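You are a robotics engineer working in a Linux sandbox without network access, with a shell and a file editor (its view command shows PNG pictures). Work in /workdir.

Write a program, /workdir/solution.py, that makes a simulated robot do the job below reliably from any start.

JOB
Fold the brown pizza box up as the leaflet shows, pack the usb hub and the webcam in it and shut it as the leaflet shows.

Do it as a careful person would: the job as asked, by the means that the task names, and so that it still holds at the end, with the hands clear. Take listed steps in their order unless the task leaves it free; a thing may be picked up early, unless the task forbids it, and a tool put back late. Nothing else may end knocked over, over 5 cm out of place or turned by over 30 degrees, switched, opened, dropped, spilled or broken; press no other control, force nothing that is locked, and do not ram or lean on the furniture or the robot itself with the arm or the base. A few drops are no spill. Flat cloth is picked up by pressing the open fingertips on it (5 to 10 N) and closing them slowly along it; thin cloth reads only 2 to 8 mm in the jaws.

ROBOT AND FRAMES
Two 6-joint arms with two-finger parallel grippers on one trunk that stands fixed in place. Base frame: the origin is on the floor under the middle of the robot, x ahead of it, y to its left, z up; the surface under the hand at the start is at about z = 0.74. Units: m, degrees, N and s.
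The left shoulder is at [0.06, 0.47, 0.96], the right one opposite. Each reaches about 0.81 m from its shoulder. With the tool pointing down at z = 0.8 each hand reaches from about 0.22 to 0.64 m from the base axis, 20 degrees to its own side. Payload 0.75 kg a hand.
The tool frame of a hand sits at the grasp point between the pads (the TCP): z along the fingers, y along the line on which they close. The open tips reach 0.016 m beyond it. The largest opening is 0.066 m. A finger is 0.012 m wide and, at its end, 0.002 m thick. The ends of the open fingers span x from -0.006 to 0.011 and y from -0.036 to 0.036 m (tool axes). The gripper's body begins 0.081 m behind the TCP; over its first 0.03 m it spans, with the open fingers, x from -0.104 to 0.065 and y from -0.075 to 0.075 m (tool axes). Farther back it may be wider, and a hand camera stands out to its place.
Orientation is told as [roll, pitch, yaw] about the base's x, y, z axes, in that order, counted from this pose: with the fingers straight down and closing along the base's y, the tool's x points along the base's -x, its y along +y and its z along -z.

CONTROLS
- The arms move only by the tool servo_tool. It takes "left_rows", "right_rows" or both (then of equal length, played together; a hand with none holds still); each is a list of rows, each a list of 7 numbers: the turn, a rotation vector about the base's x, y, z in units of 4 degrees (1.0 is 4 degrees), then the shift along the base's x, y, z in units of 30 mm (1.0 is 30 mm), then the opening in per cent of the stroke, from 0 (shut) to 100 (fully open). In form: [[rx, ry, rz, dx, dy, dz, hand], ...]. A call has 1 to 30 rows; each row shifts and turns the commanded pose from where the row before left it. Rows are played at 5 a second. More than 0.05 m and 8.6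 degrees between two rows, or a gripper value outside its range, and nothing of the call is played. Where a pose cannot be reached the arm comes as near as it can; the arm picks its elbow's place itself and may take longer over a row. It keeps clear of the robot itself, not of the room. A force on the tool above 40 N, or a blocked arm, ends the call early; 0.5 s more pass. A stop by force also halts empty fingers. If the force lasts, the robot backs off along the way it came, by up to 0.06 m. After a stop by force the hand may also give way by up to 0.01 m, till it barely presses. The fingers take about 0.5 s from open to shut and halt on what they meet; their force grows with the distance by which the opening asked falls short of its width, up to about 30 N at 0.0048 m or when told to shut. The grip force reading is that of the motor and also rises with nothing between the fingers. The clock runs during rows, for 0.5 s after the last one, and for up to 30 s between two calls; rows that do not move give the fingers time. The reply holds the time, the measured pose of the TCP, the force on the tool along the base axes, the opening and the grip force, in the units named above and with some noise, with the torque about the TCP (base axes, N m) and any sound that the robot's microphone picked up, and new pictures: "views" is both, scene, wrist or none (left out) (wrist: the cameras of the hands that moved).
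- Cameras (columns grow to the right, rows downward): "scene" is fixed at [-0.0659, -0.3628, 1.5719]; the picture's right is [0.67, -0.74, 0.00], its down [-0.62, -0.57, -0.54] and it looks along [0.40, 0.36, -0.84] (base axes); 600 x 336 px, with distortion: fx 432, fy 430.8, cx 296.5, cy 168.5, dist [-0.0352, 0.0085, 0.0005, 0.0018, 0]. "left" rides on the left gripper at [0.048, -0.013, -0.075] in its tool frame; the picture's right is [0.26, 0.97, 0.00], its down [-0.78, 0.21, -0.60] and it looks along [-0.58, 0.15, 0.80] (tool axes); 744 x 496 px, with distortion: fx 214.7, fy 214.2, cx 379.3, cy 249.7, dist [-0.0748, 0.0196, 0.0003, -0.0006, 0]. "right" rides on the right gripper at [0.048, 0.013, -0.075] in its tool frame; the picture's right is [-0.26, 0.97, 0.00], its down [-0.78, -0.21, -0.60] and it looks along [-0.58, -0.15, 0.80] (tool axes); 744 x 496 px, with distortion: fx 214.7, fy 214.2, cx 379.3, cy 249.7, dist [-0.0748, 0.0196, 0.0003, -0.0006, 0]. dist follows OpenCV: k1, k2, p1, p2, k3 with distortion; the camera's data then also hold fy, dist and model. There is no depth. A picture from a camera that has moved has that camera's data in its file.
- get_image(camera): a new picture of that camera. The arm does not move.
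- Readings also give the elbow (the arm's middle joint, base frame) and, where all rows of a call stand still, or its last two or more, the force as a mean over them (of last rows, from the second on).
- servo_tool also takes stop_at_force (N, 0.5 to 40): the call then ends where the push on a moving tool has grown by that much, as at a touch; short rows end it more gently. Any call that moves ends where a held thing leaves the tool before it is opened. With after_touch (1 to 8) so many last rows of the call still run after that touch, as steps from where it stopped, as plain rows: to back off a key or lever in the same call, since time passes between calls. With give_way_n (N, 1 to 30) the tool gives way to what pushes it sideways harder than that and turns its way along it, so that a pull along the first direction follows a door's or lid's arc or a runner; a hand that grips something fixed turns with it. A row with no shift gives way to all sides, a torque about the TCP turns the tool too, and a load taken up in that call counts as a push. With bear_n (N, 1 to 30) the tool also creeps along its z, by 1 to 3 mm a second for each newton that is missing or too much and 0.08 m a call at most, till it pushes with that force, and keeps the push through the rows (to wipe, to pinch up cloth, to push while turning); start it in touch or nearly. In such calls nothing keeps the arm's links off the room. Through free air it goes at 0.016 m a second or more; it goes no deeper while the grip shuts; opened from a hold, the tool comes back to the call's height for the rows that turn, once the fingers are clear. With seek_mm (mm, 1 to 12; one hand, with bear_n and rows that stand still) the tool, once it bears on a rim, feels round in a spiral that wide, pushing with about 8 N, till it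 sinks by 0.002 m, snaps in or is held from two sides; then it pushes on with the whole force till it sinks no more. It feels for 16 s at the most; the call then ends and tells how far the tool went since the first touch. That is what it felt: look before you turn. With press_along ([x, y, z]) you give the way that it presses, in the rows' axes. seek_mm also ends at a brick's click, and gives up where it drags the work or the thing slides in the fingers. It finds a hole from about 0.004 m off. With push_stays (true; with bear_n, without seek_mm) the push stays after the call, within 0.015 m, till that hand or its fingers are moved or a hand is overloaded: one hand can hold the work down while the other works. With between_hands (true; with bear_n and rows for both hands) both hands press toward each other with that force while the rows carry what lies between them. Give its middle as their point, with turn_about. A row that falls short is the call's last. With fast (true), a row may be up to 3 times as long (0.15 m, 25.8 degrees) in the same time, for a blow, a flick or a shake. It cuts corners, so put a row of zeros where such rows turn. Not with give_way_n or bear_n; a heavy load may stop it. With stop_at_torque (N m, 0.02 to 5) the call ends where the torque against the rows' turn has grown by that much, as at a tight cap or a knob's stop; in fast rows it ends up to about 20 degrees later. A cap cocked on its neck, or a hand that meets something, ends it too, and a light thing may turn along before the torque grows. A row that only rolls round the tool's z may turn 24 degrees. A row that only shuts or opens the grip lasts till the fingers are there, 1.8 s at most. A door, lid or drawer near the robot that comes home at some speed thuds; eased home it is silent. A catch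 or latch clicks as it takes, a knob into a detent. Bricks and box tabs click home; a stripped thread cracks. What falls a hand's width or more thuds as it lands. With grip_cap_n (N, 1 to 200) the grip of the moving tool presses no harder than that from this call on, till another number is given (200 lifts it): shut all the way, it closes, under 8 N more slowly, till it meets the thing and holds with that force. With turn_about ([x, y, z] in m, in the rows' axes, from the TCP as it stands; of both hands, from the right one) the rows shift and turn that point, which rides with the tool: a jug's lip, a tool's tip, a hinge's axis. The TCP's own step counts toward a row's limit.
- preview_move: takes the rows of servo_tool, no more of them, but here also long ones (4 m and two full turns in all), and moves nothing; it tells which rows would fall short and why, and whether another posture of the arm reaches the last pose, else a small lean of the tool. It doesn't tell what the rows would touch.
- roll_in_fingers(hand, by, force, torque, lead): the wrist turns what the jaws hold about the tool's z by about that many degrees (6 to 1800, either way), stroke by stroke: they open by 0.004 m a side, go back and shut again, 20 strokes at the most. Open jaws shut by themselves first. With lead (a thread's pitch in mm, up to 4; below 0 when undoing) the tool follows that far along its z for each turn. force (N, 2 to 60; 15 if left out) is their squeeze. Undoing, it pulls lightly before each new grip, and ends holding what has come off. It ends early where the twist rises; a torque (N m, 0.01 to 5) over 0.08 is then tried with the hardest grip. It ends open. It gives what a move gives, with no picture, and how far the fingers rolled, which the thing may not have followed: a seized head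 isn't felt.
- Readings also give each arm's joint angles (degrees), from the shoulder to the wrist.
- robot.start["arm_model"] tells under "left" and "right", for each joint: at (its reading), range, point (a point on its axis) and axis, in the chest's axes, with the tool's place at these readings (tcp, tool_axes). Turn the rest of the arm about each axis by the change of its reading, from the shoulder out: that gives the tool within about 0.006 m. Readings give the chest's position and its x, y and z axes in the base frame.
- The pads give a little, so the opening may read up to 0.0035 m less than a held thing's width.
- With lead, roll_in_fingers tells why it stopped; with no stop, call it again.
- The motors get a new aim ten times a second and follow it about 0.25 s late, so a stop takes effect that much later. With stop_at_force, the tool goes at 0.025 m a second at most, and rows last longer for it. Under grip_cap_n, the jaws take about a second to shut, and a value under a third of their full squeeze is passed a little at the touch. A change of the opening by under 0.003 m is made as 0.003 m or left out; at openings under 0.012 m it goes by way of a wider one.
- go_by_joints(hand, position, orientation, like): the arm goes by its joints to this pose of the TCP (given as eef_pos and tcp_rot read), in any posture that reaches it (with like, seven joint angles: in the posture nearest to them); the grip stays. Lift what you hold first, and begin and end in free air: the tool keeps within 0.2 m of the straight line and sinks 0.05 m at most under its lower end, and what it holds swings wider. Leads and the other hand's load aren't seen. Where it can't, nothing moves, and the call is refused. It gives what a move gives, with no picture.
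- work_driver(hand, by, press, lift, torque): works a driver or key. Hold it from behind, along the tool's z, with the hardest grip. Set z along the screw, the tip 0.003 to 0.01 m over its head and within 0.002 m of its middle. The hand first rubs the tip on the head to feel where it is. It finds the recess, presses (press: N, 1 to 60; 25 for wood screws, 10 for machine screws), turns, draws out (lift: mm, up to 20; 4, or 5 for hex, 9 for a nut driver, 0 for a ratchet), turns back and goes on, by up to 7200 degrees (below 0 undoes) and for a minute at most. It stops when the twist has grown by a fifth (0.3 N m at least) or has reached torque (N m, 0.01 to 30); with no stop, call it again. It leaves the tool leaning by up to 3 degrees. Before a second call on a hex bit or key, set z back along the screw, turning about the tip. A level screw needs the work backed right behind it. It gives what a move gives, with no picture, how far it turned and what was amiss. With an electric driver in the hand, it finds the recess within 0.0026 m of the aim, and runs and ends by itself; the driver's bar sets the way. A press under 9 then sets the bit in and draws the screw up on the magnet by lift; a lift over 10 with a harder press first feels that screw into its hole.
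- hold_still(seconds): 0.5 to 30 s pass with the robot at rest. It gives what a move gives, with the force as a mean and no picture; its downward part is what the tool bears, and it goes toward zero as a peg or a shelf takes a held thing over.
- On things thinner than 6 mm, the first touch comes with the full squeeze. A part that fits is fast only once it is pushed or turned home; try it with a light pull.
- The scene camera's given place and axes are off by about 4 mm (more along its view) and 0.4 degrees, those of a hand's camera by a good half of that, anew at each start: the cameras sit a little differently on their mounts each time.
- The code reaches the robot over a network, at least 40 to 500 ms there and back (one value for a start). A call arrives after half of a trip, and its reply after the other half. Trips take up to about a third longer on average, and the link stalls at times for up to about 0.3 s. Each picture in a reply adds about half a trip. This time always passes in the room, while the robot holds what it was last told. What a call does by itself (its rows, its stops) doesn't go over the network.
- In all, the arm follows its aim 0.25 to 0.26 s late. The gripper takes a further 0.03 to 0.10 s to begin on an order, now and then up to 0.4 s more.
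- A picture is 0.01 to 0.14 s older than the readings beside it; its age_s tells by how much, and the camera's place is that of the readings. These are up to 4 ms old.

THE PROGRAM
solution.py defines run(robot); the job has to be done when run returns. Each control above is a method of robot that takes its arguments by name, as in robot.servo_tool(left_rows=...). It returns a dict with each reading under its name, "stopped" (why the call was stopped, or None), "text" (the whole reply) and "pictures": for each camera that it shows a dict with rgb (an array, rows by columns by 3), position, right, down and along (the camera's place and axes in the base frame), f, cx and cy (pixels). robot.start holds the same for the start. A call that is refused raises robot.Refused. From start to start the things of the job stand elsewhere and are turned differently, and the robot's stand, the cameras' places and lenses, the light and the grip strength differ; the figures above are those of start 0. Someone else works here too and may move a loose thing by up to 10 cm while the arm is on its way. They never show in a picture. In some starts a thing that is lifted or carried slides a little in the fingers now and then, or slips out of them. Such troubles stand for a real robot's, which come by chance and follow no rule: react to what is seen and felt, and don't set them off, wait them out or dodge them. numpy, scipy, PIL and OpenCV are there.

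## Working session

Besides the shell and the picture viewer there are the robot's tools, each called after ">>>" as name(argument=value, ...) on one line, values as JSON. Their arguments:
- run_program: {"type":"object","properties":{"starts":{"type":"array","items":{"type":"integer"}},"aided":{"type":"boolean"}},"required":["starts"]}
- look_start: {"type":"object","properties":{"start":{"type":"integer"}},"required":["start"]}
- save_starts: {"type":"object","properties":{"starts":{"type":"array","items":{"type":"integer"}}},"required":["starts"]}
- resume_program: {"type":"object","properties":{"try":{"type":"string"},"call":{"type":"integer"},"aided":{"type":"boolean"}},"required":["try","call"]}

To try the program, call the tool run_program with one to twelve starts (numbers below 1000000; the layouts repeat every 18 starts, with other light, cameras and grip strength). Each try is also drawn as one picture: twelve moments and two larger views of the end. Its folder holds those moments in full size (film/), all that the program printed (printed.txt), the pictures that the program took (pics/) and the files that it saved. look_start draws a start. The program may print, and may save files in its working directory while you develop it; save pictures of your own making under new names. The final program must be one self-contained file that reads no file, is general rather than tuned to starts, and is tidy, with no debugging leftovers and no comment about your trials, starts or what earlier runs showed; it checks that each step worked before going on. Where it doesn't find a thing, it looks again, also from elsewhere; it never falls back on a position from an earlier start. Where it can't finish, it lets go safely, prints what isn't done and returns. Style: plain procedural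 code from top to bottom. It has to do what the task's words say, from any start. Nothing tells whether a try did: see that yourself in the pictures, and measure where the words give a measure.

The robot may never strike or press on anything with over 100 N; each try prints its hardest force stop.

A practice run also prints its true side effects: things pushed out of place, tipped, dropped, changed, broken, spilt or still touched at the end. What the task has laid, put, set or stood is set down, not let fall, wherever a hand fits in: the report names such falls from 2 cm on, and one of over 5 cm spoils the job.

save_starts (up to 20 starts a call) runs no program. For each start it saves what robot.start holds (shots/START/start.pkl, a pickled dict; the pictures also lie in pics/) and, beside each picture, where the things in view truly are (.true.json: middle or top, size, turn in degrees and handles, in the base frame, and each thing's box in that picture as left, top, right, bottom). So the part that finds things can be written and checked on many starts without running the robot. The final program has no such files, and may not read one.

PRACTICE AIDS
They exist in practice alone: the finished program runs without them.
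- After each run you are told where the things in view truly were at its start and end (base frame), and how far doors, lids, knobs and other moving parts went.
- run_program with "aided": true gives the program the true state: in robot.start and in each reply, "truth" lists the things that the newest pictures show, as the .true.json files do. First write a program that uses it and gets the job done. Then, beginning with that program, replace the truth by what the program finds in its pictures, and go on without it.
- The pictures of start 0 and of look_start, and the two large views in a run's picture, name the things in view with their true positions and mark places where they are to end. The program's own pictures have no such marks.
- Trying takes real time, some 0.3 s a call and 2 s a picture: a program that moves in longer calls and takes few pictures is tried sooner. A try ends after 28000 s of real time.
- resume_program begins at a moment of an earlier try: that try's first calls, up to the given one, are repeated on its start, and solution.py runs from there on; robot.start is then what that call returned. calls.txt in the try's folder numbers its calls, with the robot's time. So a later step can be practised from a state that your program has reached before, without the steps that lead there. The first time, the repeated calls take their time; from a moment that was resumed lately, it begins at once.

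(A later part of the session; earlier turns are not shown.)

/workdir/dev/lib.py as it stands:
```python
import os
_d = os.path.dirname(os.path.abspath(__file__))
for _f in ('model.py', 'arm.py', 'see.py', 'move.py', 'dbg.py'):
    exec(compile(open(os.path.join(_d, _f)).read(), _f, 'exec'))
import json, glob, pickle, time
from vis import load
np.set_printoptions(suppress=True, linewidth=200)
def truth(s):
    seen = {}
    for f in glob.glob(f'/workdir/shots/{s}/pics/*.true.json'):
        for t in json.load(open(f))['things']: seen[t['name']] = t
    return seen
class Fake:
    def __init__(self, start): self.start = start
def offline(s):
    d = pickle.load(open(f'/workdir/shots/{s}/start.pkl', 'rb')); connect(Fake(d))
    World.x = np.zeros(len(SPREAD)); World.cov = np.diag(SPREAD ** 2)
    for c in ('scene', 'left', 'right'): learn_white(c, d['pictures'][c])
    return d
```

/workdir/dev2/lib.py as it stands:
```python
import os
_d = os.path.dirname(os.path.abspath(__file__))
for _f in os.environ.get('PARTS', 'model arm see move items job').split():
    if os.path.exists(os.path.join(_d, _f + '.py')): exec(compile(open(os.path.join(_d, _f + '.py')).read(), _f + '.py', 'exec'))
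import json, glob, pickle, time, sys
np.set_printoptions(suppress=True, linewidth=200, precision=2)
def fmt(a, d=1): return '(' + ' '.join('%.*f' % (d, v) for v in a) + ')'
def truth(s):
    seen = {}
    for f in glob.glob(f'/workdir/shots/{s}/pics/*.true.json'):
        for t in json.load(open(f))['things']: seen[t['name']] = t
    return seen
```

>>> run_program(starts=[54,56,58,62,63,65,67,68], aided=true)

```text
start 54: the program ran to its end; ended at 840 s after 253 calls; force stops 1, the hardest at 40 N; side effects: none; picture: runs/075_start54/film.png
truly, at the start (base frame, m): brown pizza box middle [0.353, 0.105, 0.741], turned -13.0 degrees; usb hub middle [0.315, -0.263, 0.748], turned 147.0 degrees; brown pizza box inside top [0.353, 0.106, 0.743], turned -13.0 degrees; webcam middle [0.358, -0.188, 0.749], turned -3.0 degrees; brown pizza box front wall middle [0.329, 0.0, 0.741], turned to -0.0 degrees (shut 90.0, open 0.0); brown pizza box wall top middle [0.323, -0.028, 0.741], turned to -0.0 degrees (shut 90.0, open 0.0); brown pizza box left side middle [0.248, 0.128, 0.741], turned to -0.0 degrees (shut 90.0, open 0.0); brown pizza box right side middle [0.457, 0.081, 0.741], turned to -0.0 degrees (shut 90.0, open 0.0); hard disk middle [0.405, -0.348, 0.789], turned -90.0 degrees; brown pizza box left front ear middle [0.225, 0.024, 0.741], turned to -0.0 degrees (shut 90.0, open 0.0); brown pizza box right front ear middle [0.433, -0.024, 0.741], turned to -0.0 degrees (shut 90.0, open 0.0); brown pizza box inner wall middle [0.316, -0.056, 0.741], turned to -0.0 degrees (shut 90.0, open 0.0); brown pizza box back wall middle [0.377, 0.209, 0.741], turned to -0.0 degrees (shut 90.0, open 0.0); memory module middle [0.288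, -0.348, 0.769], turned -90.0 degrees; hard disk middle [0.405, -0.392, 0.789], turned -90.0 degrees; brown pizza box left back ear middle [0.272, 0.232, 0.741], turned to 0.0 degrees (shut 90.0, open 0.0)
truly, at the end (base frame, m): brown pizza box inside top [0.35, 0.063, 0.743], turned 1.0 degrees; hard disk middle [0.405, -0.348, 0.789], turned -90.0 degrees; memory module middle [0.288, -0.348, 0.769], turned -90.0 degrees; hard disk middle [0.405, -0.392, 0.789], turned -90.0 degrees; memory module middle [0.288, -0.392, 0.769], turned -90.0 degrees; wireless card middle [0.225, -0.37, 0.77], turned -90.0 degrees; slotted holder middle [0.337, -0.37, 0.754], turned -90.0 degrees; brown pizza box wall top middle [0.351, -0.017, 0.793], turned to 84.2 degrees (shut 90.0, open 0.0); brown pizza box front wall middle [0.351, -0.021, 0.767], turned to 89.5 degrees (shut 90.0, open 0.0); brown pizza box left front ear middle [0.299, -0.018, 0.767], turned to 89.6 degrees (shut 90.0, open 0.0); brown pizza box inner wall middle [0.351, -0.013, 0.768], turned to 95.0 degrees (shut 90.0, open 0.0); brown pizza box lid flap middle [0.351, -0.009, 0.765], turned to 85.2 degrees (shut 90.0, open 0.0); heat sink middle [0.217, -0.49, 0.753], turned -90.0 degrees; brown pizza box lid middle [0.35, 0.068, 0.789], turned to 94.6 degrees (shut 90.0, open 0.0); brown pizza box left side middle [0.268, 0.06, 0.767], turned to 89.7 degrees (shut 90.0, open 0.0); brown pizza box left lid wing middle [0.273, 0.065, 0.769], turned to 91.8 degrees (shut 90.0, open 0.0)
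truly, parts that move: brown pizza box front wall turns from 90 (shut) to 0 (open) degrees: -0 at the start, -0.2 to 90.6 on the way, 89.5 at the end; brown pizza box wall top turns from 90 (shut) to 0 (open) degrees: -0 at the start, -0.2 to 97.6 on the way, 84.2 at the end; brown pizza box left side turns from 90 (shut) to 0 (open) degrees: -0 at the start, -0 to 145.5 on the way, 89.7 at the end; brown pizza box right side turns from 90 (shut) to 0 (open) degrees: -0 at the start, -0 to 147.7 on the way, 89.7 at the end; brown pizza box left front ear turns from 90 (shut) to 0 (open) degrees: -0 at the start, -26 to 159.9 on the way, 89.6 at the end; brown pizza box right front ear turns from 90 (shut) to 0 (open) degrees: -0 at the start, -32.2 to 162.5 on the way, 89.6 at the end; brown pizza box inner wall turns from 90 (shut) to 0 (open) degrees: -0 at the start, -0 to 108.8 on the way, 95 at the end; brown pizza box back wall turns from 90 (shut) to 0 (open) degrees: -0 at the start, -0.1 to 90.6 on the way, 87.8 at the end
0 survey #0-4 
1 make_room #4-6 
!! #46 TROUBLE a move was cut short: stopped in row 9 (left hand): the force on the tool passed its limit at 40 N ( @ persist/raise_sides/place_blank/slide/go/play
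 ? #56 L22  lrs share 0.19/643
 ? #56 L23  lsr share 0.19/642
 ? #56 L24  lsr share 0.94/568 searched
2 raise_sid #6-77 side+ 90/87 side- 87/87 pries 3
3 tuck_fron #77-90 fear+ 89/89 fear- 87/88
4 fold_fron #90-127 front 89/90 top 81/80 inner 98/99 pries 1
5 tuck_back #127-139 bear+ 91/91 bear- 92/92
6 raise_lid #139-171 back 36/6 lid 0/-0 pries 1
7 pack #171-190 
8 fold_wing #190-232 back 35/34 lid 24/24 wing+ 94/93 wing- 92/93 flap 59/61
9 shut_lid #232-252 back 84/88 lid 91/95 flap 90/85
The box is folded, packed and shut.
cpu 125 of 153

start 56: the program ran to its end; ended at 855 s after 275 calls; force stops 1, the hardest at 40 N; side effects: none; picture: runs/075_start56/film.png
truly, at the start (base frame, m): brown pizza box middle [0.356, 0.144, 0.741], turned 30.0 degrees; usb hub middle [0.488, -0.127, 0.748], turned 148.0 degrees; brown pizza box inside top [0.355, 0.145, 0.743], turned 30.0 degrees; webcam middle [0.314, -0.104, 0.749], turned -5.0 degrees; memory module middle [0.388, -0.298, 0.769], turned -90.0 degrees; brown pizza box back wall middle [0.302, 0.237, 0.741], turned to -0.0 degrees (shut 90.0, open 0.0); wireless card middle [0.325, -0.32, 0.77], turned -90.0 degrees; brown pizza box left side middle [0.263, 0.09, 0.741], turned to 0.0 degrees (shut 90.0, open 0.0); brown pizza box left back ear middle [0.21, 0.183, 0.741], turned to 0.0 degrees (shut 90.0, open 0.0); brown pizza box left front ear middle [0.316, -0.003, 0.741], turned to -0.0 degrees (shut 90.0, open 0.0); brown pizza box right side middle [0.449, 0.197, 0.741], turned to -0.0 degrees (shut 90.0, open 0.0); memory module middle [0.388, -0.342, 0.769], turned -90.0 degrees; brown pizza box front wall middle [0.409, 0.051, 0.741], turned to -0.0 degrees (shut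 90.0, open 0.0); hard disk middle [0.505, -0.298, 0.789], turned -90.0 degrees; brown pizza box right back ear middle [0.395, 0.29, 0.741], turned to 0.0 degrees (shut 90.0, open 0.0); brown pizza box wall top middle [0.424, 0.026, 0.741], turned to -0.0 degrees (shut 90.0, open 0.0)
truly, at the end (base frame, m): brown pizza box inside top [0.36, 0.049, 0.743], turned 0.0 degrees; wireless card middle [0.325, -0.32, 0.77], turned -90.0 degrees; memory module middle [0.388, -0.298, 0.769], turned -90.0 degrees; memory module middle [0.388, -0.342, 0.769], turned -90.0 degrees; slotted holder middle [0.437, -0.32, 0.754], turned -90.0 degrees; hard disk middle [0.505, -0.298, 0.789], turned -90.0 degrees; hard disk middle [0.505, -0.342, 0.789], turned -90.0 degrees; brown pizza box wall top middle [0.36, -0.031, 0.793], turned to 85.4 degrees (shut 90.0, open 0.0); brown pizza box left front ear middle [0.308, -0.031, 0.767], turned to 89.6 degrees (shut 90.0, open 0.0); brown pizza box front wall middle [0.36, -0.034, 0.767], turned to 89.5 degrees (shut 90.0, open 0.0); heat sink middle [0.317, -0.44, 0.753], turned -90.0 degrees; brown pizza box inner wall middle [0.36, -0.027, 0.768], turned to 93.8 degrees (shut 90.0, open 0.0); brown pizza box lid flap middle [0.36, -0.023, 0.765], turned to 85.1 degrees (shut 90.0, open 0.0); brown pizza box lid middle [0.36, 0.054, 0.789], turned to 94.7 degrees (shut 90.0, open 0.0); brown pizza box left side middle [0.278, 0.047, 0.767], turned to 89.7 degrees (shut 90.0, open 0.0); brown pizza box left lid wing middle [0.283, 0.051, 0.769], turned to 90.9 degrees (shut 90.0, open 0.0)
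truly, parts that move: brown pizza box back wall turns from 90 (shut) to 0 (open) degrees: -0 at the start, -0.1 to 90.6 on the way, 87.7 at the end; brown pizza box left side turns from 90 (shut) to 0 (open) degrees: 0 at the start, 0 to 146.4 on the way, 89.7 at the end; brown pizza box left back ear turns from 90 (shut) to 0 (open) degrees: 0 at the start, -27.9 to 165.7 on the way, 90.3 at the end; brown pizza box left front ear turns from 90 (shut) to 0 (open) degrees: -0 at the start, -27.9 to 162.9 on the way, 89.6 at the end; brown pizza box right side turns from 90 (shut) to 0 (open) degrees: -0 at the start, -0 to 146.9 on the way, 89.7 at the end; brown pizza box front wall turns from 90 (shut) to 0 (open) degrees: -0 at the start, -0.3 to 90.5 on the way, 89.5 at the end; brown pizza box right back ear turns from 90 (shut) to 0 (open) degrees: 0 at the start, -27.9 to 162.7 on the way, 90.3 at the end; brown pizza box wall top turns from 90 (shut) to 0 (open) degrees: -0 at the start, -0.3 to 97.2 on the way, 85.4 at the end
0 survey #0-4 
1 make_room #4-28 
!! #77 TROUBLE a move was cut short: stopped in row 7 (left hand): the force on the tool passed its limit at 40 N ( @ persist/raise_sides/place_blank/slide/go/play
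 ? #87 L33  lrs share 0.43/578
 ? #87 L34  srl share 0.43/578
 ? #87 L35  srl share 0.94/592 searched
2 raise_sid #28-109 side+ 89/87 side- 88/87 pries 3
 ! #113 L48 slide side+ 88 T76~
 ? #115 L49 /tuck_ear/aim_at r share 0.49/137
 ? #116 L51 /tuck_ear/aim_at sr share 0.64/306 searched
 ? #116 L52 nt_ears/tuck_ear r share 0.47/138
 ? #116 L54 nt_ears/tuck_ear sr share 0.65/305 searched
3 tuck_fron #109-124 fear+ 87/88 fear- 83/84
4 fold_fron #124-149 front 89/90 top 81/80 inner 98/99 pries 1
5 tuck_back #149-161 bear+ 91/91 bear- 94/93
6 raise_lid #161-193 back 34/6 lid 2/-0 pries 1
7 pack #193-212 
8 fold_wing #212-254 back 35/34 lid 25/26 wing+ 94/92 wing- 91/91 flap 62/60
 ! #262 L99 tuck_flap flap 64 T48
9 shut_lid #254-274 back 85/88 lid 90/95 flap 90/85
The box is folded, packed and shut.
cpu 116 of 151

start 58: the program ran to its end; ended at 758 s after 226 calls; force stops 0; side effects: none; picture: runs/075_start58/film.png
truly, at the start (base frame, m): brown pizza box middle [0.371, 0.121, 0.741], turned -11.0 degrees; usb hub middle [0.552, -0.225, 0.748], turned 70.0 degrees; brown pizza box inside top [0.371, 0.123, 0.743], turned -11.0 degrees; webcam middle [0.439, -0.227, 0.749], turned 26.0 degrees; brown pizza box inner wall middle [0.34, -0.041, 0.741], turned to -0.0 degrees (shut 90.0, open 0.0); brown pizza box wall top middle [0.345, -0.013, 0.741], turned to -0.0 degrees (shut 90.0, open 0.0); brown pizza box front wall middle [0.35, 0.016, 0.741], turned to -0.0 degrees (shut 90.0, open 0.0); brown pizza box right front ear middle [0.456, -0.005, 0.741], turned to -0.0 degrees (shut 90.0, open 0.0); brown pizza box left front ear middle [0.245, 0.036, 0.741], turned to -0.0 degrees (shut 90.0, open 0.0); brown pizza box left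 side middle [0.266, 0.141, 0.741], turned to -0.0 degrees (shut 90.0, open 0.0); memory module middle [0.388, -0.348, 0.769], turned -90.0 degrees; wireless card middle [0.325, -0.37, 0.77], turned -90.0 degrees; brown pizza box left back ear middle [0.286, 0.246, 0.741], turned to 0.0 degrees (shut 90.0, open 0.0); hard disk middle [0.505, -0.348, 0.789], turned -90.0 degrees; memory module middle [0.388, -0.392, 0.769], turned -90.0 degrees; brown pizza box back wall middle [0.391, 0.226, 0.741], turned to -0.0 degrees (shut 90.0, open 0.0)
truly, at the end (base frame, m): brown pizza box inside top [0.359, 0.051, 0.743], turned -1.0 degrees; memory module middle [0.388, -0.348, 0.769], turned -90.0 degrees; wireless card middle [0.325, -0.37, 0.77], turned -90.0 degrees; memory module middle [0.388, -0.392, 0.769], turned -90.0 degrees; hard disk middle [0.505, -0.348, 0.789], turned -90.0 degrees; slotted holder middle [0.437, -0.37, 0.754], turned -90.0 degrees; brown pizza box wall top middle [0.357, -0.029, 0.793], turned to 80.9 degrees (shut 90.0, open 0.0); hard disk middle [0.505, -0.392, 0.789], turned -90.0 degrees; brown pizza box front wall middle [0.357, -0.033, 0.767], turned to 89.5 degrees (shut 90.0, open 0.0); brown pizza box left front ear middle [0.305, -0.028, 0.767], turned to 89.6 degrees (shut 90.0, open 0.0); brown pizza box inner wall middle [0.357, -0.025, 0.768], turned to 98.2 degrees (shut 90.0, open 0.0); brown pizza box lid flap middle [0.357, -0.021, 0.766], turned to 85.6 degrees (shut 90.0, open 0.0); heat sink middle [0.317, -0.49, 0.753], turned -90.0 degrees; brown pizza box lid middle [0.359, 0.056, 0.79], turned to 94.2 degrees (shut 90.0, open 0.0); brown pizza box left side middle [0.277, 0.051, 0.767], turned to 89.7 degrees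 (shut 90.0, open 0.0); brown pizza box left lid wing middle [0.282, 0.055, 0.77], turned to 91.3 degrees (shut 90.0, open 0.0)
truly, parts that move: brown pizza box inner wall turns from 90 (shut) to 0 (open) degrees: -0 at the start, -0 to 110.5 on the way, 98.2 at the end; brown pizza box wall top turns from 90 (shut) to 0 (open) degrees: -0 at the start, -0.2 to 97.4 on the way, 80.9 at the end; brown pizza box front wall turns from 90 (shut) to 0 (open) degrees: -0 at the start, -0.3 to 90.6 on the way, 89.5 at the end; brown pizza box right front ear turns from 90 (shut) to 0 (open) degrees: -0 at the start, -29.1 to 159.2 on the way, 89.6 at the end; brown pizza box left front ear turns from 90 (shut) to 0 (open) degrees: -0 at the start, -32.8 to 161.3 on the way, 89.6 at the end; brown pizza box left side turns from 90 (shut) to 0 (open) degrees: -0 at the start, -0 to 147.9 on the way, 89.7 at the end; brown pizza box left back ear turns from 90 (shut) to 0 (open) degrees: 0 at the start, -32.7 to 166.7 on the way, 90.5 at the end; brown pizza box back wall turns from 90 (shut) to 0 (open) degrees: -0 at the start, -0 to 90.6 on the way, 87.7 at the end
0 survey #0-4 
1 make_room #4-6 
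2 raise_sid #6-61 side+ 88/87 side- 88/88 pries 2
3 tuck_fron #61-75 fear+ 88/86 fear- 83/84
4 fold_fron #75-99 front 89/90 top 81/80 inner 98/99 pries 1
5 tuck_back #99-112 bear+ 91/92 bear- 92/93
6 raise_lid #112-143 back 37/6 lid -0/-0 pries 1
7 pack #143-162 
 ? #175 L69 inch_over/aim_at lr share 0.43/258
 ? #176 L71 inch_over/aim_at lrs share 0.65/438 searched
8 fold_wing #162-205 back 25/27 lid 32/30 wing+ 94/93 wing- 93/92 flap 65/64
9 shut_lid #205-225 back 86/88 lid 95/94 flap 90/86
The box is folded, packed and shut.
cpu 92 of 118

start 62: the program ran to its end; ended at 763 s after 226 calls; force stops 1, the hardest at 40 N; side effects: none; picture: runs/075_start62/film.png
truly, at the start (base frame, m): brown pizza box middle [0.382, 0.075, 0.741], turned 6.0 degrees; usb hub middle [0.496, -0.224, 0.748], turned -167.0 degrees; brown pizza box inside top [0.381, 0.077, 0.743], turned 6.0 degrees; webcam middle [0.332, -0.21, 0.749], turned -74.0 degrees; brown pizza box left side middle [0.275, 0.064, 0.741], turned to -0.0 degrees (shut 90.0, open 0.0); brown pizza box front wall middle [0.393, -0.031, 0.741], turned to -0.0 degrees (shut 90.0, open 0.0); brown pizza box left front ear middle [0.287, -0.043, 0.741], turned to -0.0 degrees (shut 90.0, open 0.0); brown pizza box back wall middle [0.37, 0.182, 0.741], turned to -0.0 degrees (shut 90.0, open 0.0); brown pizza box wall top middle [0.396, -0.06, 0.741], turned to -0.0 degrees (shut 90.0, open 0.0); brown pizza box left back ear middle [0.264, 0.17, 0.741], turned to 0.0 degrees (shut 90.0, open 0.0); brown pizza box right side middle [0.488, 0.087, 0.741], turned to -0.0 degrees (shut 90.0, open 0.0); brown pizza box inner wall middle [0.399, -0.088, 0.741], turned to -0.0 degrees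 (shut 90.0, open 0.0); brown pizza box right front ear middle [0.499, -0.02, 0.741], turned to -0.0 degrees (shut 90.0, open 0.0); brown pizza box right back ear middle [0.477, 0.193, 0.741], turned to 0.0 degrees (shut 90.0, open 0.0); wireless card middle [0.375, -0.32, 0.77], turned -90.0 degrees; brown pizza box lid middle [0.359, 0.284, 0.741], turned to 0.0 degrees (shut 90.0, open 0.0)
truly, at the end (base frame, m): brown pizza box inside top [0.354, 0.057, 0.743], turned 1.0 degrees; wireless card middle [0.375, -0.32, 0.77], turned -90.0 degrees; memory module middle [0.438, -0.298, 0.769], turned -90.0 degrees; memory module middle [0.438, -0.342, 0.769], turned -90.0 degrees; brown pizza box wall top middle [0.356, -0.023, 0.793], turned to 81.4 degrees (shut 90.0, open 0.0); slotted holder middle [0.487, -0.32, 0.754], turned -90.0 degrees; brown pizza box left front ear middle [0.303, -0.025, 0.767], turned to 89.6 degrees (shut 90.0, open 0.0); brown pizza box front wall middle [0.356, -0.027, 0.767], turned to 89.5 degrees (shut 90.0, open 0.0); brown pizza box inner wall middle [0.356, -0.02, 0.768], turned to 97.7 degrees (shut 90.0, open 0.0); heat sink middle [0.367, -0.44, 0.753], turned -90.0 degrees; hard disk middle [0.555, -0.298, 0.789], turned -90.0 degrees; brown pizza box lid flap middle [0.355, -0.015, 0.765], turned to 85.1 degrees (shut 90.0, open 0.0); hard disk middle [0.555, -0.342, 0.789], turned -90.0 degrees; brown pizza box lid middle [0.354, 0.062, 0.789], turned to 94.7 degrees (shut 90.0, open 0.0); cooling fan middle [0.365, -0.512, 0.746], turned -90.0 degrees; brown pizza box left side middle [0.272, 0.053, 0.767], turned to 89.7 degrees (shut 90.0, open 0.0)
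truly, parts that move: brown pizza box left side turns from 90 (shut) to 0 (open) degrees: -0 at the start, -0 to 146.5 on the way, 89.7 at the end; brown pizza box front wall turns from 90 (shut) to 0 (open) degrees: -0 at the start, -0.3 to 90.5 on the way, 89.5 at the end; brown pizza box left front ear turns from 90 (shut) to 0 (open) degrees: -0 at the start, -27.9 to 159.9 on the way, 89.6 at the end; brown pizza box back wall turns from 90 (shut) to 0 (open) degrees: -0 at the start, -0.2 to 90.6 on the way, 87.7 at the end; brown pizza box wall top turns from 90 (shut) to 0 (open) degrees: -0 at the start, -0.2 to 97.3 on the way, 81.4 at the end; brown pizza box left back ear turns from 90 (shut) to 0 (open) degrees: 0 at the start, -27.9 to 166.4 on the way, 90.2 at the end; brown pizza box right side turns from 90 (shut) to 0 (open) degrees: -0 at the start, -0 to 148.2 on the way, 89.7 at the end; brown pizza box inner wall turns from 90 (shut) to 0 (open) degrees: -0 at the start, -0 to 110.8 on the way, 97.7 at the end
0 survey #0-4 
1 make_room #4-6 
!! #38 TROUBLE a move was cut short: stopped in row 12 (left hand): the force on the tool passed its limit at 40 N  @ persist/raise_sides/place_blank/slide/go/play
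 ? #48 L20  lrs share 0.09/496
 ? #48 L21  lrs share 0.09/497
 ? #48 L22  lrs share 0.94/415 searched
2 raise_sid #6-66 side+ 89/88 side- 87/87 pries 2
3 tuck_fron #66-79 fear+ 85/89 fear- 86/87
4 fold_fron #79-101 front 91/90 top 82/80 inner 99/99 pries 1
5 tuck_back #101-113 bear+ 87/90 bear- 92/94
6 raise_lid #113-144 back 34/6 lid 5/-0 pries 1
7 pack #144-163 
8 fold_wing #163-205 back 36/36 lid 26/26 wing+ 93/92 wing- 93/92 flap 59/61
 ! #213 L78 tuck_flap flap 64 T48
 ! #218 L79 tuck_flap flap 91 T86
9 shut_lid #205-225 back 84/88 lid 97/95 flap 91/85
The box is folded, packed and shut.
cpu 113 of 138

start 63: the program ran to its end; ended at 747 s after 222 calls; force stops 0; side effects: none; picture: runs/075_start63/film.png
truly, at the start (base frame, m): brown pizza box middle [0.425, 0.123, 0.741], turned 15.0 degrees; usb hub middle [0.604, -0.237, 0.748], turned -11.0 degrees; brown pizza box inside top [0.425, 0.125, 0.743], turned 15.0 degrees; webcam middle [0.383, -0.26, 0.749], turned 84.0 degrees; brown pizza box left side middle [0.322, 0.095, 0.741], turned to -0.0 degrees (shut 90.0, open 0.0); brown pizza box left back ear middle [0.294, 0.198, 0.741], turned to 0.0 degrees (shut 90.0, open 0.0); brown pizza box back wall middle [0.397, 0.227, 0.741], turned to -0.0 degrees (shut 90.0, open 0.0); brown pizza box left front ear middle [0.35, -0.009, 0.741], turned to -0.0 degrees (shut 90.0, open 0.0); brown pizza box left lid wing middle [0.276, 0.303, 0.741], turned to 0.0 degrees (shut 90.0, open 0.0); brown pizza box inner wall middle [0.468, -0.036, 0.741], turned to -0.0 degrees (shut 90.0, open 0.0); wireless card middle [0.375, -0.37, 0.77], turned -90.0 degrees; brown pizza box front wall middle [0.453, 0.02, 0.741], turned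 to -0.0 degrees (shut 90.0, open 0.0); brown pizza box lid middle [0.37, 0.325, 0.741], turned to 0.0 degrees (shut 90.0, open 0.0); brown pizza box wall top middle [0.461, -0.008, 0.741], turned to -0.0 degrees (shut 90.0, open 0.0); memory module middle [0.438, -0.348, 0.769], turned -90.0 degrees; brown pizza box right side middle [0.528, 0.151, 0.741], turned to -0.0 degrees (shut 90.0, open 0.0)
truly, at the end (base frame, m): brown pizza box inside top [0.356, 0.048, 0.743], turned -1.0 degrees; wireless card middle [0.375, -0.37, 0.77], turned -90.0 degrees; memory module middle [0.438, -0.348, 0.769], turned -90.0 degrees; memory module middle [0.438, -0.392, 0.769], turned -90.0 degrees; brown pizza box wall top middle [0.355, -0.033, 0.793], turned to 81.5 degrees (shut 90.0, open 0.0); brown pizza box front wall middle [0.355, -0.036, 0.767], turned to 89.5 degrees (shut 90.0, open 0.0); brown pizza box inner wall middle [0.355, -0.029, 0.768], turned to 97.6 degrees (shut 90.0, open 0.0); brown pizza box lid flap middle [0.355, -0.024, 0.772], turned to 87.5 degrees (shut 90.0, open 0.0); slotted holder middle [0.488, -0.37, 0.754], turned -90.0 degrees; hard disk middle [0.555, -0.348, 0.789], turned -90.0 degrees; hard disk middle [0.555, -0.392, 0.789], turned -90.0 degrees; heat sink middle [0.367, -0.49, 0.753], turned -90.0 degrees; brown pizza box lid middle [0.356, 0.053, 0.793], turned to 92.2 degrees (shut 90.0, open 0.0); brown pizza box left lid wing middle [0.28, 0.051, 0.773], turned to 91.5 degrees (shut 90.0, open 0.0); brown pizza box left side middle [0.274, 0.047, 0.767], turned to 89.7 degrees (shut 90.0, open 0.0); brown pizza box right side middle [0.438, 0.045, 0.767], turned to 89.7 degrees (shut 90.0, open 0.0)
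truly, parts that move: brown pizza box left side turns from 90 (shut) to 0 (open) degrees: -0 at the start, -0 to 147 on the way, 89.7 at the end; brown pizza box left back ear turns from 90 (shut) to 0 (open) degrees: 0 at the start, -28.7 to 167.6 on the way, 90.4 at the end; brown pizza box back wall turns from 90 (shut) to 0 (open) degrees: -0 at the start, -0.2 to 90.5 on the way, 87.6 at the end; brown pizza box left front ear turns from 90 (shut) to 0 (open) degrees: -0 at the start, -28.7 to 163.2 on the way, 89.6 at the end; brown pizza box left lid wing turns from 90 (shut) to 0 (open) degrees: 0 at the start, 0 to 153.7 on the way, 91.5 at the end; brown pizza box inner wall turns from 90 (shut) to 0 (open) degrees: -0 at the start, -0 to 110.4 on the way, 97.6 at the end; brown pizza box front wall turns from 90 (shut) to 0 (open) degrees: -0 at the start, -0.2 to 90.5 on the way, 89.5 at the end; brown pizza box lid turns from 90 (shut) to 0 (open) degrees: 0 at the start, -0.2 to 92.2 on the way, 92.2 at the end
0 survey #0-4 
1 make_room #4-6 
2 raise_sid #6-60 side+ 88/87 side- 88/88 pries 2
3 tuck_fron #60-75 fear+ 86/86 fear- 85/86
4 fold_fron #75-97 front 89/90 top 81/80 inner 98/99 pries 1
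5 tuck_back #97-109 bear+ 91/91 bear- 91/92
6 raise_lid #109-140 back 33/3 lid 10/11 pries 1
7 pack #140-159 
8 fold_wing #159-201 back 33/32 lid 29/31 wing+ 93/92 wing- 93/92 flap 61/60
 ! #209 L80 tuck_flap flap 66 T50
9 shut_lid #201-221 back 86/88 lid 90/92 flap 88/88
The box is folded, packed and shut.
cpu 97 of 123

start 65: the program ran to its end; ended at 966 s after 298 calls; force stops 0; side effects: none; picture: runs/075_start65/film.png
truly, at the start (base frame, m): brown pizza box middle [0.4, 0.076, 0.741], turned 19.0 degrees; usb hub middle [0.366, -0.26, 0.748], turned -6.0 degrees; brown pizza box inside top [0.4, 0.077, 0.743], turned 19.0 degrees; webcam middle [0.541, -0.183, 0.749], turned 93.0 degrees; brown pizza box left back ear middle [0.265, 0.143, 0.741], turned to 0.0 degrees (shut 90.0, open 0.0); brown pizza box back wall middle [0.366, 0.177, 0.741], turned to -0.0 degrees (shut 90.0, open 0.0); brown pizza box left side middle [0.299, 0.042, 0.741], turned to -0.0 degrees (shut 90.0, open 0.0); memory module middle [0.388, -0.348, 0.769], turned -90.0 degrees; wireless card middle [0.325, -0.37, 0.77], turned -90.0 degrees; brown pizza box left lid wing middle [0.241, 0.246, 0.741], turned to 0.0 degrees (shut 90.0, open 0.0); brown pizza box lid middle [0.333, 0.274, 0.741], turned to 0.0 degrees (shut 90.0, open 0.0); brown pizza box right back ear middle [0.468, 0.211, 0.741], turned to 0.0 degrees (shut 90.0, open 0.0); brown pizza box left front ear middle [0.333, -0.06, 0.741], turned to -0.0 degrees (shut 90.0, open 0.0); brown pizza box right side middle [0.502, 0.11, 0.741], turned to -0.0 degrees (shut 90.0, open 0.0); brown pizza box front wall middle [0.435, -0.026, 0.741], turned to -0.0 degrees (shut 90.0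, open 0.0); hard disk middle [0.505, -0.348, 0.789], turned -90.0 degrees
truly, at the end (base frame, m): brown pizza box inside top [0.351, 0.042, 0.743], turned 0.0 degrees; wireless card middle [0.325, -0.37, 0.77], turned -90.0 degrees; memory module middle [0.388, -0.348, 0.769], turned -90.0 degrees; memory module middle [0.388, -0.392, 0.769], turned -90.0 degrees; brown pizza box wall top middle [0.35, -0.038, 0.793], turned to 83.4 degrees (shut 90.0, open 0.0); hard disk middle [0.505, -0.348, 0.789], turned -90.0 degrees; slotted holder middle [0.437, -0.37, 0.754], turned -90.0 degrees; brown pizza box front wall middle [0.35, -0.041, 0.767], turned to 89.5 degrees (shut 90.0, open 0.0); brown pizza box inner wall middle [0.35, -0.034, 0.768], turned to 95.8 degrees (shut 90.0, open 0.0); brown pizza box lid flap middle [0.35, -0.03, 0.772], turned to 87.6 degrees (shut 90.0, open 0.0); hard disk middle [0.505, -0.392, 0.789], turned -90.0 degrees; heat sink middle [0.317, -0.49, 0.753], turned -90.0 degrees; brown pizza box lid middle [0.351, 0.048, 0.793], turned to 92.1 degrees (shut 90.0, open 0.0); brown pizza box left lid wing middle [0.274, 0.045, 0.773], turned to 92.0 degrees (shut 90.0, open 0.0); brown pizza box left side middle [0.269, 0.041, 0.767], turned to 89.6 degrees (shut 90.0, open 0.0); brown pizza box right side middle [0.432, 0.04, 0.767], turned to 89.6 degrees (shut 90.0, open 0.0)
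truly, parts that move: brown pizza box left back ear turns from 90 (shut) to 0 (open) degrees: 0 at the start, -25.5 to 165.6 on the way, 90.7 at the end; brown pizza box back wall turns from 90 (shut) to 0 (open) degrees: -0 at the start, -0.1 to 90.7 on the way, 87.6 at the end; brown pizza box left side turns from 90 (shut) to 0 (open) degrees: -0 at the start, -0 to 145.3 on the way, 89.6 at the end; brown pizza box left lid wing turns from 90 (shut) to 0 (open) degrees: 0 at the start, 0 to 154.4 on the way, 92 at the end; brown pizza box lid turns from 90 (shut) to 0 (open) degrees: 0 at the start, -2.2 to 92.1 on the way, 92.1 at the end; brown pizza box right back ear turns from 90 (shut) to 0 (open) degrees: 0 at the start, -33.6 to 161.9 on the way, 90.7 at the end; brown pizza box left front ear turns from 90 (shut) to 0 (open) degrees: -0 at the start, -25.5 to 160.7 on the way, 90.3 at the end; brown pizza box right side turns from 90 (shut) to 0 (open) degrees: -0 at the start, -0 to 148 on the way, 89.6 at the end
0 survey #0-4 
1 make_room #4-6 
!! #51 TROUBLE the left hand cannot reach [0.418 0.158 0.752] @ persist/raise_sides/stand_up/start_fold/pry/go/line
2 raise_sid #6-121 side+ 89/88 side- 87/87 pries 7
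3 tuck_fron #121-135 fear+ 86/87 fear- 85/88
4 fold_fron #135-173 front 90/90 top 81/80 inner 98/99 pries 2
5 tuck_back #173-185 bear+ 90/91 bear- 91/93
6 raise_lid #185-216 back 37/6 lid 1/0 pries 1
7 pack #216-235 
8 fold_wing #235-277 back 19/22 lid 32/30 wing+ 93/92 wing- 92/92 flap 61/65
 ! #285 L100 tuck_flap flap 66 T51
9 shut_lid #277-297 back 86/88 lid 90/92 flap 91/88
The box is folded, packed and shut.
cpu 106 of 135

start 67: the program ran to its end; ended at 786 s after 252 calls; force stops 0; side effects: none; picture: runs/075_start67/film.png
truly, at the start (base frame, m): brown pizza box middle [0.385, 0.1, 0.741], turned -16.0 degrees; usb hub middle [0.546, -0.163, 0.748], turned 32.0 degrees; brown pizza box inside top [0.385, 0.102, 0.743], turned -16.0 degrees; webcam middle [0.409, -0.135, 0.749], turned -159.0 degrees; brown pizza box inner wall middle [0.341, -0.058, 0.741], turned to -0.0 degrees (shut 90.0, open 0.0); brown pizza box wall top middle [0.348, -0.031, 0.741], turned to -0.0 degrees (shut 90.0, open 0.0); brown pizza box back wall middle [0.414, 0.204, 0.741], turned to -0.0 degrees (shut 90.0, open 0.0); brown pizza box left back ear middle [0.31, 0.232, 0.741], turned to 0.0 degrees (shut 90.0, open 0.0); brown pizza box right front ear middle [0.459, -0.032, 0.741], turned to -0.0 degrees (shut 90.0, open 0.0); brown pizza box front wall middle [0.356, -0.003, 0.741], turned to -0.0 degrees (shut 90.0, open 0.0); brown pizza box left side middle [0.282, 0.129, 0.741], turned to -0.0 degrees (shut 90.0, open 0.0); brown pizza box lid middle [0.441, 0.302, 0.741], turned to 0.0 degrees (shut 90.0, open 0.0); hard disk middle [0.455, -0.348, 0.789], turned -90.0 degrees; brown pizza box left lid wing middle [0.349, 0.331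, 0.741], turned to 0.0 degrees (shut 90.0, open 0.0); memory module middle [0.338, -0.348, 0.769], turned -90.0 degrees; brown pizza box right back ear middle [0.516, 0.174, 0.741], turned to 0.0 degrees (shut 90.0, open 0.0)
truly, at the end (base frame, m): brown pizza box inside top [0.362, 0.052, 0.743], turned -2.0 degrees; memory module middle [0.338, -0.348, 0.769], turned -90.0 degrees; wireless card middle [0.275, -0.37, 0.77], turned -90.0 degrees; hard disk middle [0.455, -0.348, 0.789], turned -90.0 degrees; memory module middle [0.338, -0.392, 0.769], turned -90.0 degrees; slotted holder middle [0.388, -0.37, 0.754], turned -90.0 degrees; hard disk middle [0.455, -0.392, 0.789], turned -90.0 degrees; brown pizza box wall top middle [0.359, -0.029, 0.793], turned to 82.5 degrees (shut 90.0, open 0.0); brown pizza box front wall middle [0.359, -0.032, 0.767], turned to 89.5 degrees (shut 90.0, open 0.0); brown pizza box inner wall middle [0.359, -0.025, 0.768], turned to 96.6 degrees (shut 90.0, open 0.0); brown pizza box lid flap middle [0.359, -0.02, 0.773], turned to 87.7 degrees (shut 90.0, open 0.0); brown pizza box lid middle [0.362, 0.057, 0.793], turned to 91.9 degrees (shut 90.0, open 0.0); brown pizza box left lid wing middle [0.285, 0.056, 0.773], turned to 90.4 degrees (shut 90.0, open 0.0); brown pizza box left side middle [0.28, 0.052, 0.767], turned to 89.6 degrees (shut 90.0, open 0.0); brown pizza box right side middle [0.443, 0.047, 0.767], turned to 89.6 degrees (shut 90.0, open 0.0); brown pizza box left back ear middle [0.311, 0.129, 0.767], turned to 90.6 degrees (shut 90.0, open 0.0)
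truly, parts that move: brown pizza box inner wall turns from 90 (shut) to 0 (open) degrees: -0 at the start, -0 to 110.8 on the way, 96.6 at the end; brown pizza box wall top turns from 90 (shut) to 0 (open) degrees: -0 at the start, -0.2 to 97.4 on the way, 82.5 at the end; brown pizza box back wall turns from 90 (shut) to 0 (open) degrees: -0 at the start, -0.4 to 90.6 on the way, 87.6 at the end; brown pizza box left back ear turns from 90 (shut) to 0 (open) degrees: 0 at the start, -28.7 to 164.6 on the way, 90.6 at the end; brown pizza box right front ear turns from 90 (shut) to 0 (open) degrees: -0 at the start, -34.1 to 159.9 on the way, 89.6 at the end; brown pizza box front wall turns from 90 (shut) to 0 (open) degrees: -0 at the start, -0.3 to 90.6 on the way, 89.5 at the end; brown pizza box left side turns from 90 (shut) to 0 (open) degrees: -0 at the start, -0 to 147 on the way, 89.6 at the end; brown pizza box lid turns from 90 (shut) to 0 (open) degrees: 0 at the start, -2.3 to 91.9 on the way, 91.9 at the end
0 survey #0-4 
 ? #22 L7 make_room/bring r share 0.55/41
 ? #23 L9 make_room/bring sr share 0.84/222 searched
1 make_room #4-26 
2 raise_sid #26-79 side+ 89/87 side- 87/88 pries 2
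3 tuck_fron #79-93 fear+ 86/87 fear- 88/88
4 fold_fron #93-119 front 91/90 top 82/80 inner 99/99 pries 1
5 tuck_back #119-131 bear+ 92/93 bear- 91/93
 ? #137 L59 _tray/place_tray r share 0.32/28
 ? #138 L61 _tray/place_tray sr share 0.79/121 searched
6 raise_lid #131-170 back 37/6 lid 1/-0 pries 2
7 pack #170-189 
8 fold_wing #189-231 back 29/29 lid 33/33 wing+ 94/92 wing- 92/91 flap 62/61
9 shut_lid #231-251 back 87/88 lid 90/92 flap 91/88
The box is folded, packed and shut.
cpu 94 of 127

start 68: the program ran to its end; ended at 1022 s after 310 calls; force stops 4, the hardest at 43 N; side effects: none; picture: runs/075_start68/film.png
truly, at the start (base frame, m): brown pizza box middle [0.44, 0.017, 0.741], turned 12.0 degrees; usb hub middle [0.568, -0.232, 0.748], turned -82.0 degrees; brown pizza box inside top [0.44, 0.019, 0.743], turned 12.0 degrees; webcam middle [0.344, -0.219, 0.749], turned 72.0 degrees; memory module middle [0.388, -0.348, 0.769], turned -90.0 degrees; wireless card middle [0.325, -0.37, 0.77], turned -90.0 degrees; brown pizza box left side middle [0.336, -0.005, 0.741], turned to -0.0 degrees (shut 90.0, open 0.0); brown pizza box left back ear middle [0.313, 0.099, 0.741], turned to 0.0 degrees (shut 90.0, open 0.0); memory module middle [0.388, -0.392, 0.769], turned -90.0 degrees; brown pizza box left front ear middle [0.358, -0.11, 0.741], turned to -0.0 degrees (shut 90.0, open 0.0); hard disk middle [0.505, -0.348, 0.789], turned -90.0 degrees; brown pizza box inner wall middle [0.475, -0.144, 0.741], turned to -0.0 degrees (shut 90.0, open 0.0); slotted holder middle [0.438, -0.37, 0.754], turned -90.0 degrees; hard disk middle [0.505, -0.392, 0.789], turned -90.0 degrees; brown pizza box wall top middle [0.469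, -0.116, 0.741], turned to -0.0 degrees (shut 90.0, open 0.0); brown pizza box back wall middle [0.418, 0.122, 0.741], turned to -0.0 degrees (shut 90.0, open 0.0)
truly, at the end (base frame, m): brown pizza box middle [0.366, 0.039, 0.741], turned -2.0 degrees; usb hub middle [0.394, 0.033, 0.751], turned -92.0 degrees; brown pizza box inside top [0.366, 0.041, 0.743], turned -2.0 degrees; webcam middle [0.338, 0.03, 0.752], turned 89.0 degrees; brown pizza box lid flap middle [0.368, 0.1, 0.945], turned to 29.6 degrees (shut 90.0, open 0.0); brown pizza box lid middle [0.369, 0.133, 0.856], turned to 52.2 degrees (shut 90.0, open 0.0); brown pizza box left lid wing middle [0.292, 0.116, 0.854], turned to 91.8 degrees (shut 90.0, open 0.0); brown pizza box right lid wing middle [0.445, 0.111, 0.854], turned to 91.5 degrees (shut 90.0, open 0.0); brown pizza box wall top middle [0.363, -0.039, 0.793], turned to 83.2 degrees (shut 90.0, open 0.0); brown pizza box front wall middle [0.363, -0.043, 0.767], turned to 89.5 degrees (shut 90.0, open 0.0); brown pizza box inner wall middle [0.363, -0.035, 0.768], turned to 95.9 degrees (shut 90.0, open 0.0); brown pizza box back wall middle [0.369, 0.137, 0.762], turned to 52.0 degrees (shut 90.0, open 0.0); brown pizza box left back ear middle [0.315, 0.117, 0.767], turned to 95.0 degrees (shut 90.0, open 0.0); brown pizza box right back ear middle [0.421, 0.116, 0.767], turned to 89.8 degrees (shut 90.0, open 0.0); brown pizza box left side middle [0.284, 0.042, 0.767], turned to 89.0 degrees (shut 90.0, open 0.0); brown pizza box right side middle [0.447, 0.037, 0.767], turned to 89.8 degrees (shut 90.0, open 0.0)
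truly, parts that move: brown pizza box left side turns from 90 (shut) to 0 (open) degrees: -0 at the start, -0 to 145.1 on the way, 89 at the end; brown pizza box left back ear turns from 90 (shut) to 0 (open) degrees: 0 at the start, -24.9 to 167.4 on the way, 95 at the end; brown pizza box left front ear turns from 90 (shut) to 0 (open) degrees: -0 at the start, -24.9 to 162 on the way, 89.6 at the end; brown pizza box inner wall turns from 90 (shut) to 0 (open) degrees: -0 at the start, -0 to 107.6 on the way, 95.9 at the end; brown pizza box wall top turns from 90 (shut) to 0 (open) degrees: -0 at the start, -0.2 to 97.2 on the way, 83.2 at the end; brown pizza box back wall turns from 90 (shut) to 0 (open) degrees: -0 at the start, -0.2 to 91.2 on the way, 52 at the end; brown pizza box front wall turns from 90 (shut) to 0 (open) degrees: -0 at the start, -0.3 to 90.7 on the way, 89.5 at the end; brown pizza box right front ear turns from 90 (shut) to 0 (open) degrees: -0 at the start, -56.6 to 160.3 on the way, 90.2 at the end
0 survey #0-4 
1 make_room #4-6 
!! #50 TROUBLE a move was cut short: stopped in row 5 (left hand): the force on the tool passed its limit at 40 N ( @ persist/raise_sides/place_blank/slide/go/play
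2 raise_sid #6-81 side+ 91/91 side- 87/86 pries 3
 ? #87 L39 /tuck_ear/aim_at r share 0.54/137
 ? #88 L41 /tuck_ear/aim_at sr share 0.63/173 searched
3 tuck_fron #81-97 fear+ 86/89 fear- 88/89
 ! #125 L50 seat_tabs top 66 T79
4 fold_fron #97-131 front 91/90 top 82/80 inner 99/99 pries 1
5 tuck_back #131-144 bear+ 88/90 bear- 92/95
6 raise_lid #144-176 back 36/6 lid 1/-0 pries 1
7 pack #176-195 
8 fold_wing #195-237 back 35/35 lid 29/28 wing+ 94/93 wing- 93/93 flap 61/62
 ! #245 L88 tuck_flap flap 63 T49
 ! #250 L89 tuck_flap flap 85 T90; bear+ 90 T108~; bear- 93 T108~
 ! #257 L90 shut_lid back 92 T58; lid 9 T56; flap 85 T29~
 ? #259 L93 ut_lid/hold_tray r share 0.55/140
 ? #260 L95 ut_lid/hold_tray sr share 0.59/220 searched
 ? #264 L96 d/tip_lid/aim_at lrs share 0.45/355
 ? #264 L97 d/tip_lid/aim_at srl share 0.42/354
 ? #264 L98 d/tip_lid/aim_at srl share 0.47/361 searched
!! #265 TROUBLE a move was cut short: stopped in row 20 (left hand): the force on the tool passed its limit at 40 N  @ persist/shut_lid/tip_lid/go/play
 ? #281 L103 d/tip_lid/aim_at lrs share 0.53/358
 ? #281 L104 d/tip_lid/aim_at srl share 0.53/357
 ? #281 L105 d/tip_lid/aim_at srl share 0.53/357 searched
!! #282 TROUBLE a move was cut short: stopped in row 20 (left hand): the force on the tool passed its limit at 42 N  @ persist/shut_lid/tip_lid/go/play
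 ? #303 L113 d/tip_lid/aim_at lrs share 0.54/356
 ? #303 L115 d/tip_lid/aim_at srl share 0.55/354 searched
!! #304 TROUBLE a move was cut short: stopped in row 21 (left hand): the force on the tool passed its limit at 43 N  @ persist/shut_lid/tip_lid/go/play
Stopped, because a move was cut short: stopped in row 21 (left hand): the force on the tool passed its limit at 43 N (the readings are from after the stop); the commanded pose is now the measured one. Not done: shut the lid.
cpu 133 of 167
```

```bash
cd /workdir/dev2; python3 rl.py 075_start68 237 266 | cut -c1-260; python3 rl.py 075_start68 L 88 89 90
```

```text
   L86 lrs 0.83/415 box(355 50 1)(353 48 0 0) back 35/35 lid 29/28 flap 61/62
#238 shut_lid 807 l tip(-9 271 260) off(-9 -2 -3) rot(2.2 1.5 1.0) F(7 1 1)/(0 0 0) w65.9 
#239 t_lid/tip_lid/aim_at 809 l tip(1 263 138) off(1 -2 1) rot(0.0 0.5 0.4) F(2 1 3)/(0 0 0) w65.9 
   L87 lrs 0.69/342 box(355 50 0)(353 48 0 0) 
#242 shut_lid/tip_lid 815 l tip(-4 128 140) off(-4 70 78) rot(-8.2 0.3 -0.4) F(-6 3 2)/(-0 -1 -1) w65.9 
#243 shut_lid/tip_lid 820 l tip(-2 69 58) off(-2 11 -3) rot(1.4 -0.2 -1.4) F(-12 17 20)/(-0 -1 -1) w65.9 
#244 d/tuck_flap/withdraw 822 r tip(-1 -117 98) off(1 1 -2) rot(0.1 0.1 -0.0) F(6 5 -5)/(0 0 0) w60.3 
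#245 shut_lid/tuck_flap 826 r tip(-6 -109 143) off(-6 -1 -1) rot(-2.2 0.5 -0.6) F(2 2 -4)/(0 0 0) w0.0 
   L88 r 0.90/102 box(357 50 0)(355 47 0 0) lid 67/66 flap 63/49
#246 shut_lid/tuck_flap 829 r tip(3 -88 109) off(3 -1 2) rot(-0.4 -0.5 -0.2) F(-5 -5 3)/(0 0 0) w0.0 
#247 shut_lid/tuck_flap 830 r tip(2 -79 98) off(2 -0 -1) rot(0.0 -0.4 -0.6) F(-4 -6 4)/(0 0 0) w0.0 
#248 shut_lid/tuck_flap 834 l tip(-8 62 50) off(-8 4 -10) rot(1.8 0.8 -1.3) F(-6 9 6)/(0 -6 -2) w65.9 r tip(2 -64 89) off(2 1 1) rot(0.4 -0.2 -0.8) F(-6 -13 6)/(0 4 -1) w0.0 
#249 shut_lid/tuck_flap 838 l tip(-6 60 55) off(-6 5 0) rot(1.1 0.1 -2.6) F(-13 18 24)/(0 -6 -4) w65.4 r tip(10 -76 58) off(10 -5 2) rot(0.3 -1.1 -1.3) F(1 -9 5)/(0 4 -0) w0.0 
#250 shut_lid/tuck_flap 840 l tip(-2 57 59) off(-2 3 7) rot(0.6 -0.1 -2.2) F(-11 14 26)/(-0 -1 -4) w63.0 r tip(2 -110 80) off(2 2 1) rot(0.6 -0.5 -0.4) F(6 6 -6)/(0 0 0) w0.0 
   L89 r 0.94/81 box(361 49 1)(359 47 0 0) lid 73/72 flap 85/90 bear+ 90/108 bear- 93/108
#251 shut_lid 845 l tip(-5 59 49) off(-5 5 2) rot(1.4 0.7 -2.5) F(-11 11 26)/(-0 0 -8) w63.0 
#252 shut_lid 849 l tip(-1 97 143) off(-2 10 -14) rot(2.7 1.7 -1.6) F(-0 -1 -6)/(0 0 0) w65.9 
#253 shut_lid/park 852 r tip(-55 -289 210) off(-11 10 0) rot(2.6 3.7 3.0) F(2 2 -4)/(0 0 0) w65.9 
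#254 shut_lid/wait 863 
   L90 lrs 0.61/270 box(361 47 1)(361 45 0 0) back 92/58 lid 9/56 flap 85/29
   L91 r 0.83/137 box(362 47 1)(361 45 0 0) back 92/58 lid 9/56 flap 85/29
#258 lid/hold_tray/aim_at 873 r tip(-1 -104 82) off(-1 -5 -3) rot(-1.1 0.6 0.0) F(-5 -6 3)/(0 0 0) w60.0 
   L92 r 0.59/157 box(363 47 0)(361 45 0 0) back 91/58 lid 9/56 flap 85/29
#259 shut_lid/hold_tray 876 r tip(1 -76 56) off(1 -2 1) rot(0.8 -0.0 -0.7) F(0 -3 25)/(0 0 -14) w60.2 
   L93 r 0.55/140 box(364 48 0)(361 46 0 0) back 91/58 lid 9/56 flap 85/29
   L94 sr 0.59/219 box(364 48 0)(361 46 0 0) back 91/58 lid 9/56 flap 85/29
   L95 sr 0.59/220 box(364 48 0)(361 46 0 0) back 91/58 lid 9/56 flap 85/29
#261 shut_lid 880 l tip(6 152 328) off(6 1 7) rot(-0.2 -1.1 1.5) F(8 -4 1)/(0 0 0) w65.9 
#262 t_lid/tip_lid/aim_at 882 l tip(0 145 196) off(0 1 1) rot(0.2 0.0 0.4) F(1 1 4)/(0 0 0) w65.9 
   L96 lrs 0.45/355 box(363 49 1)(361 46 0 0) back 88/52 lid 7/53 flap 86/29
   L97 srl 0.42/354 box(363 49 1)(361 46 0 0) back 88/52 lid 7/53 flap 86/29
   L98 srl 0.47/361 box(363 49 3)(361 46 0 0) back 89/52 lid 7/53 flap 85/29
#265 shut_lid/tip_lid 890 l tip(5 88 95) off(5 30 33) rot(-5.7 -2.1 -0.5) F(4 -3 -1)/(-0 -1 -1) w65.9 stopped in row 20 (left hand): the force on the tool passed 
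#266 ff/back_off/try_move 892 l tip(-0 90 91) off(-5 2 -4) rot(-0.6 0.1 0.0) F(4 -3 -1)/(0 0 0) w65.9 
```

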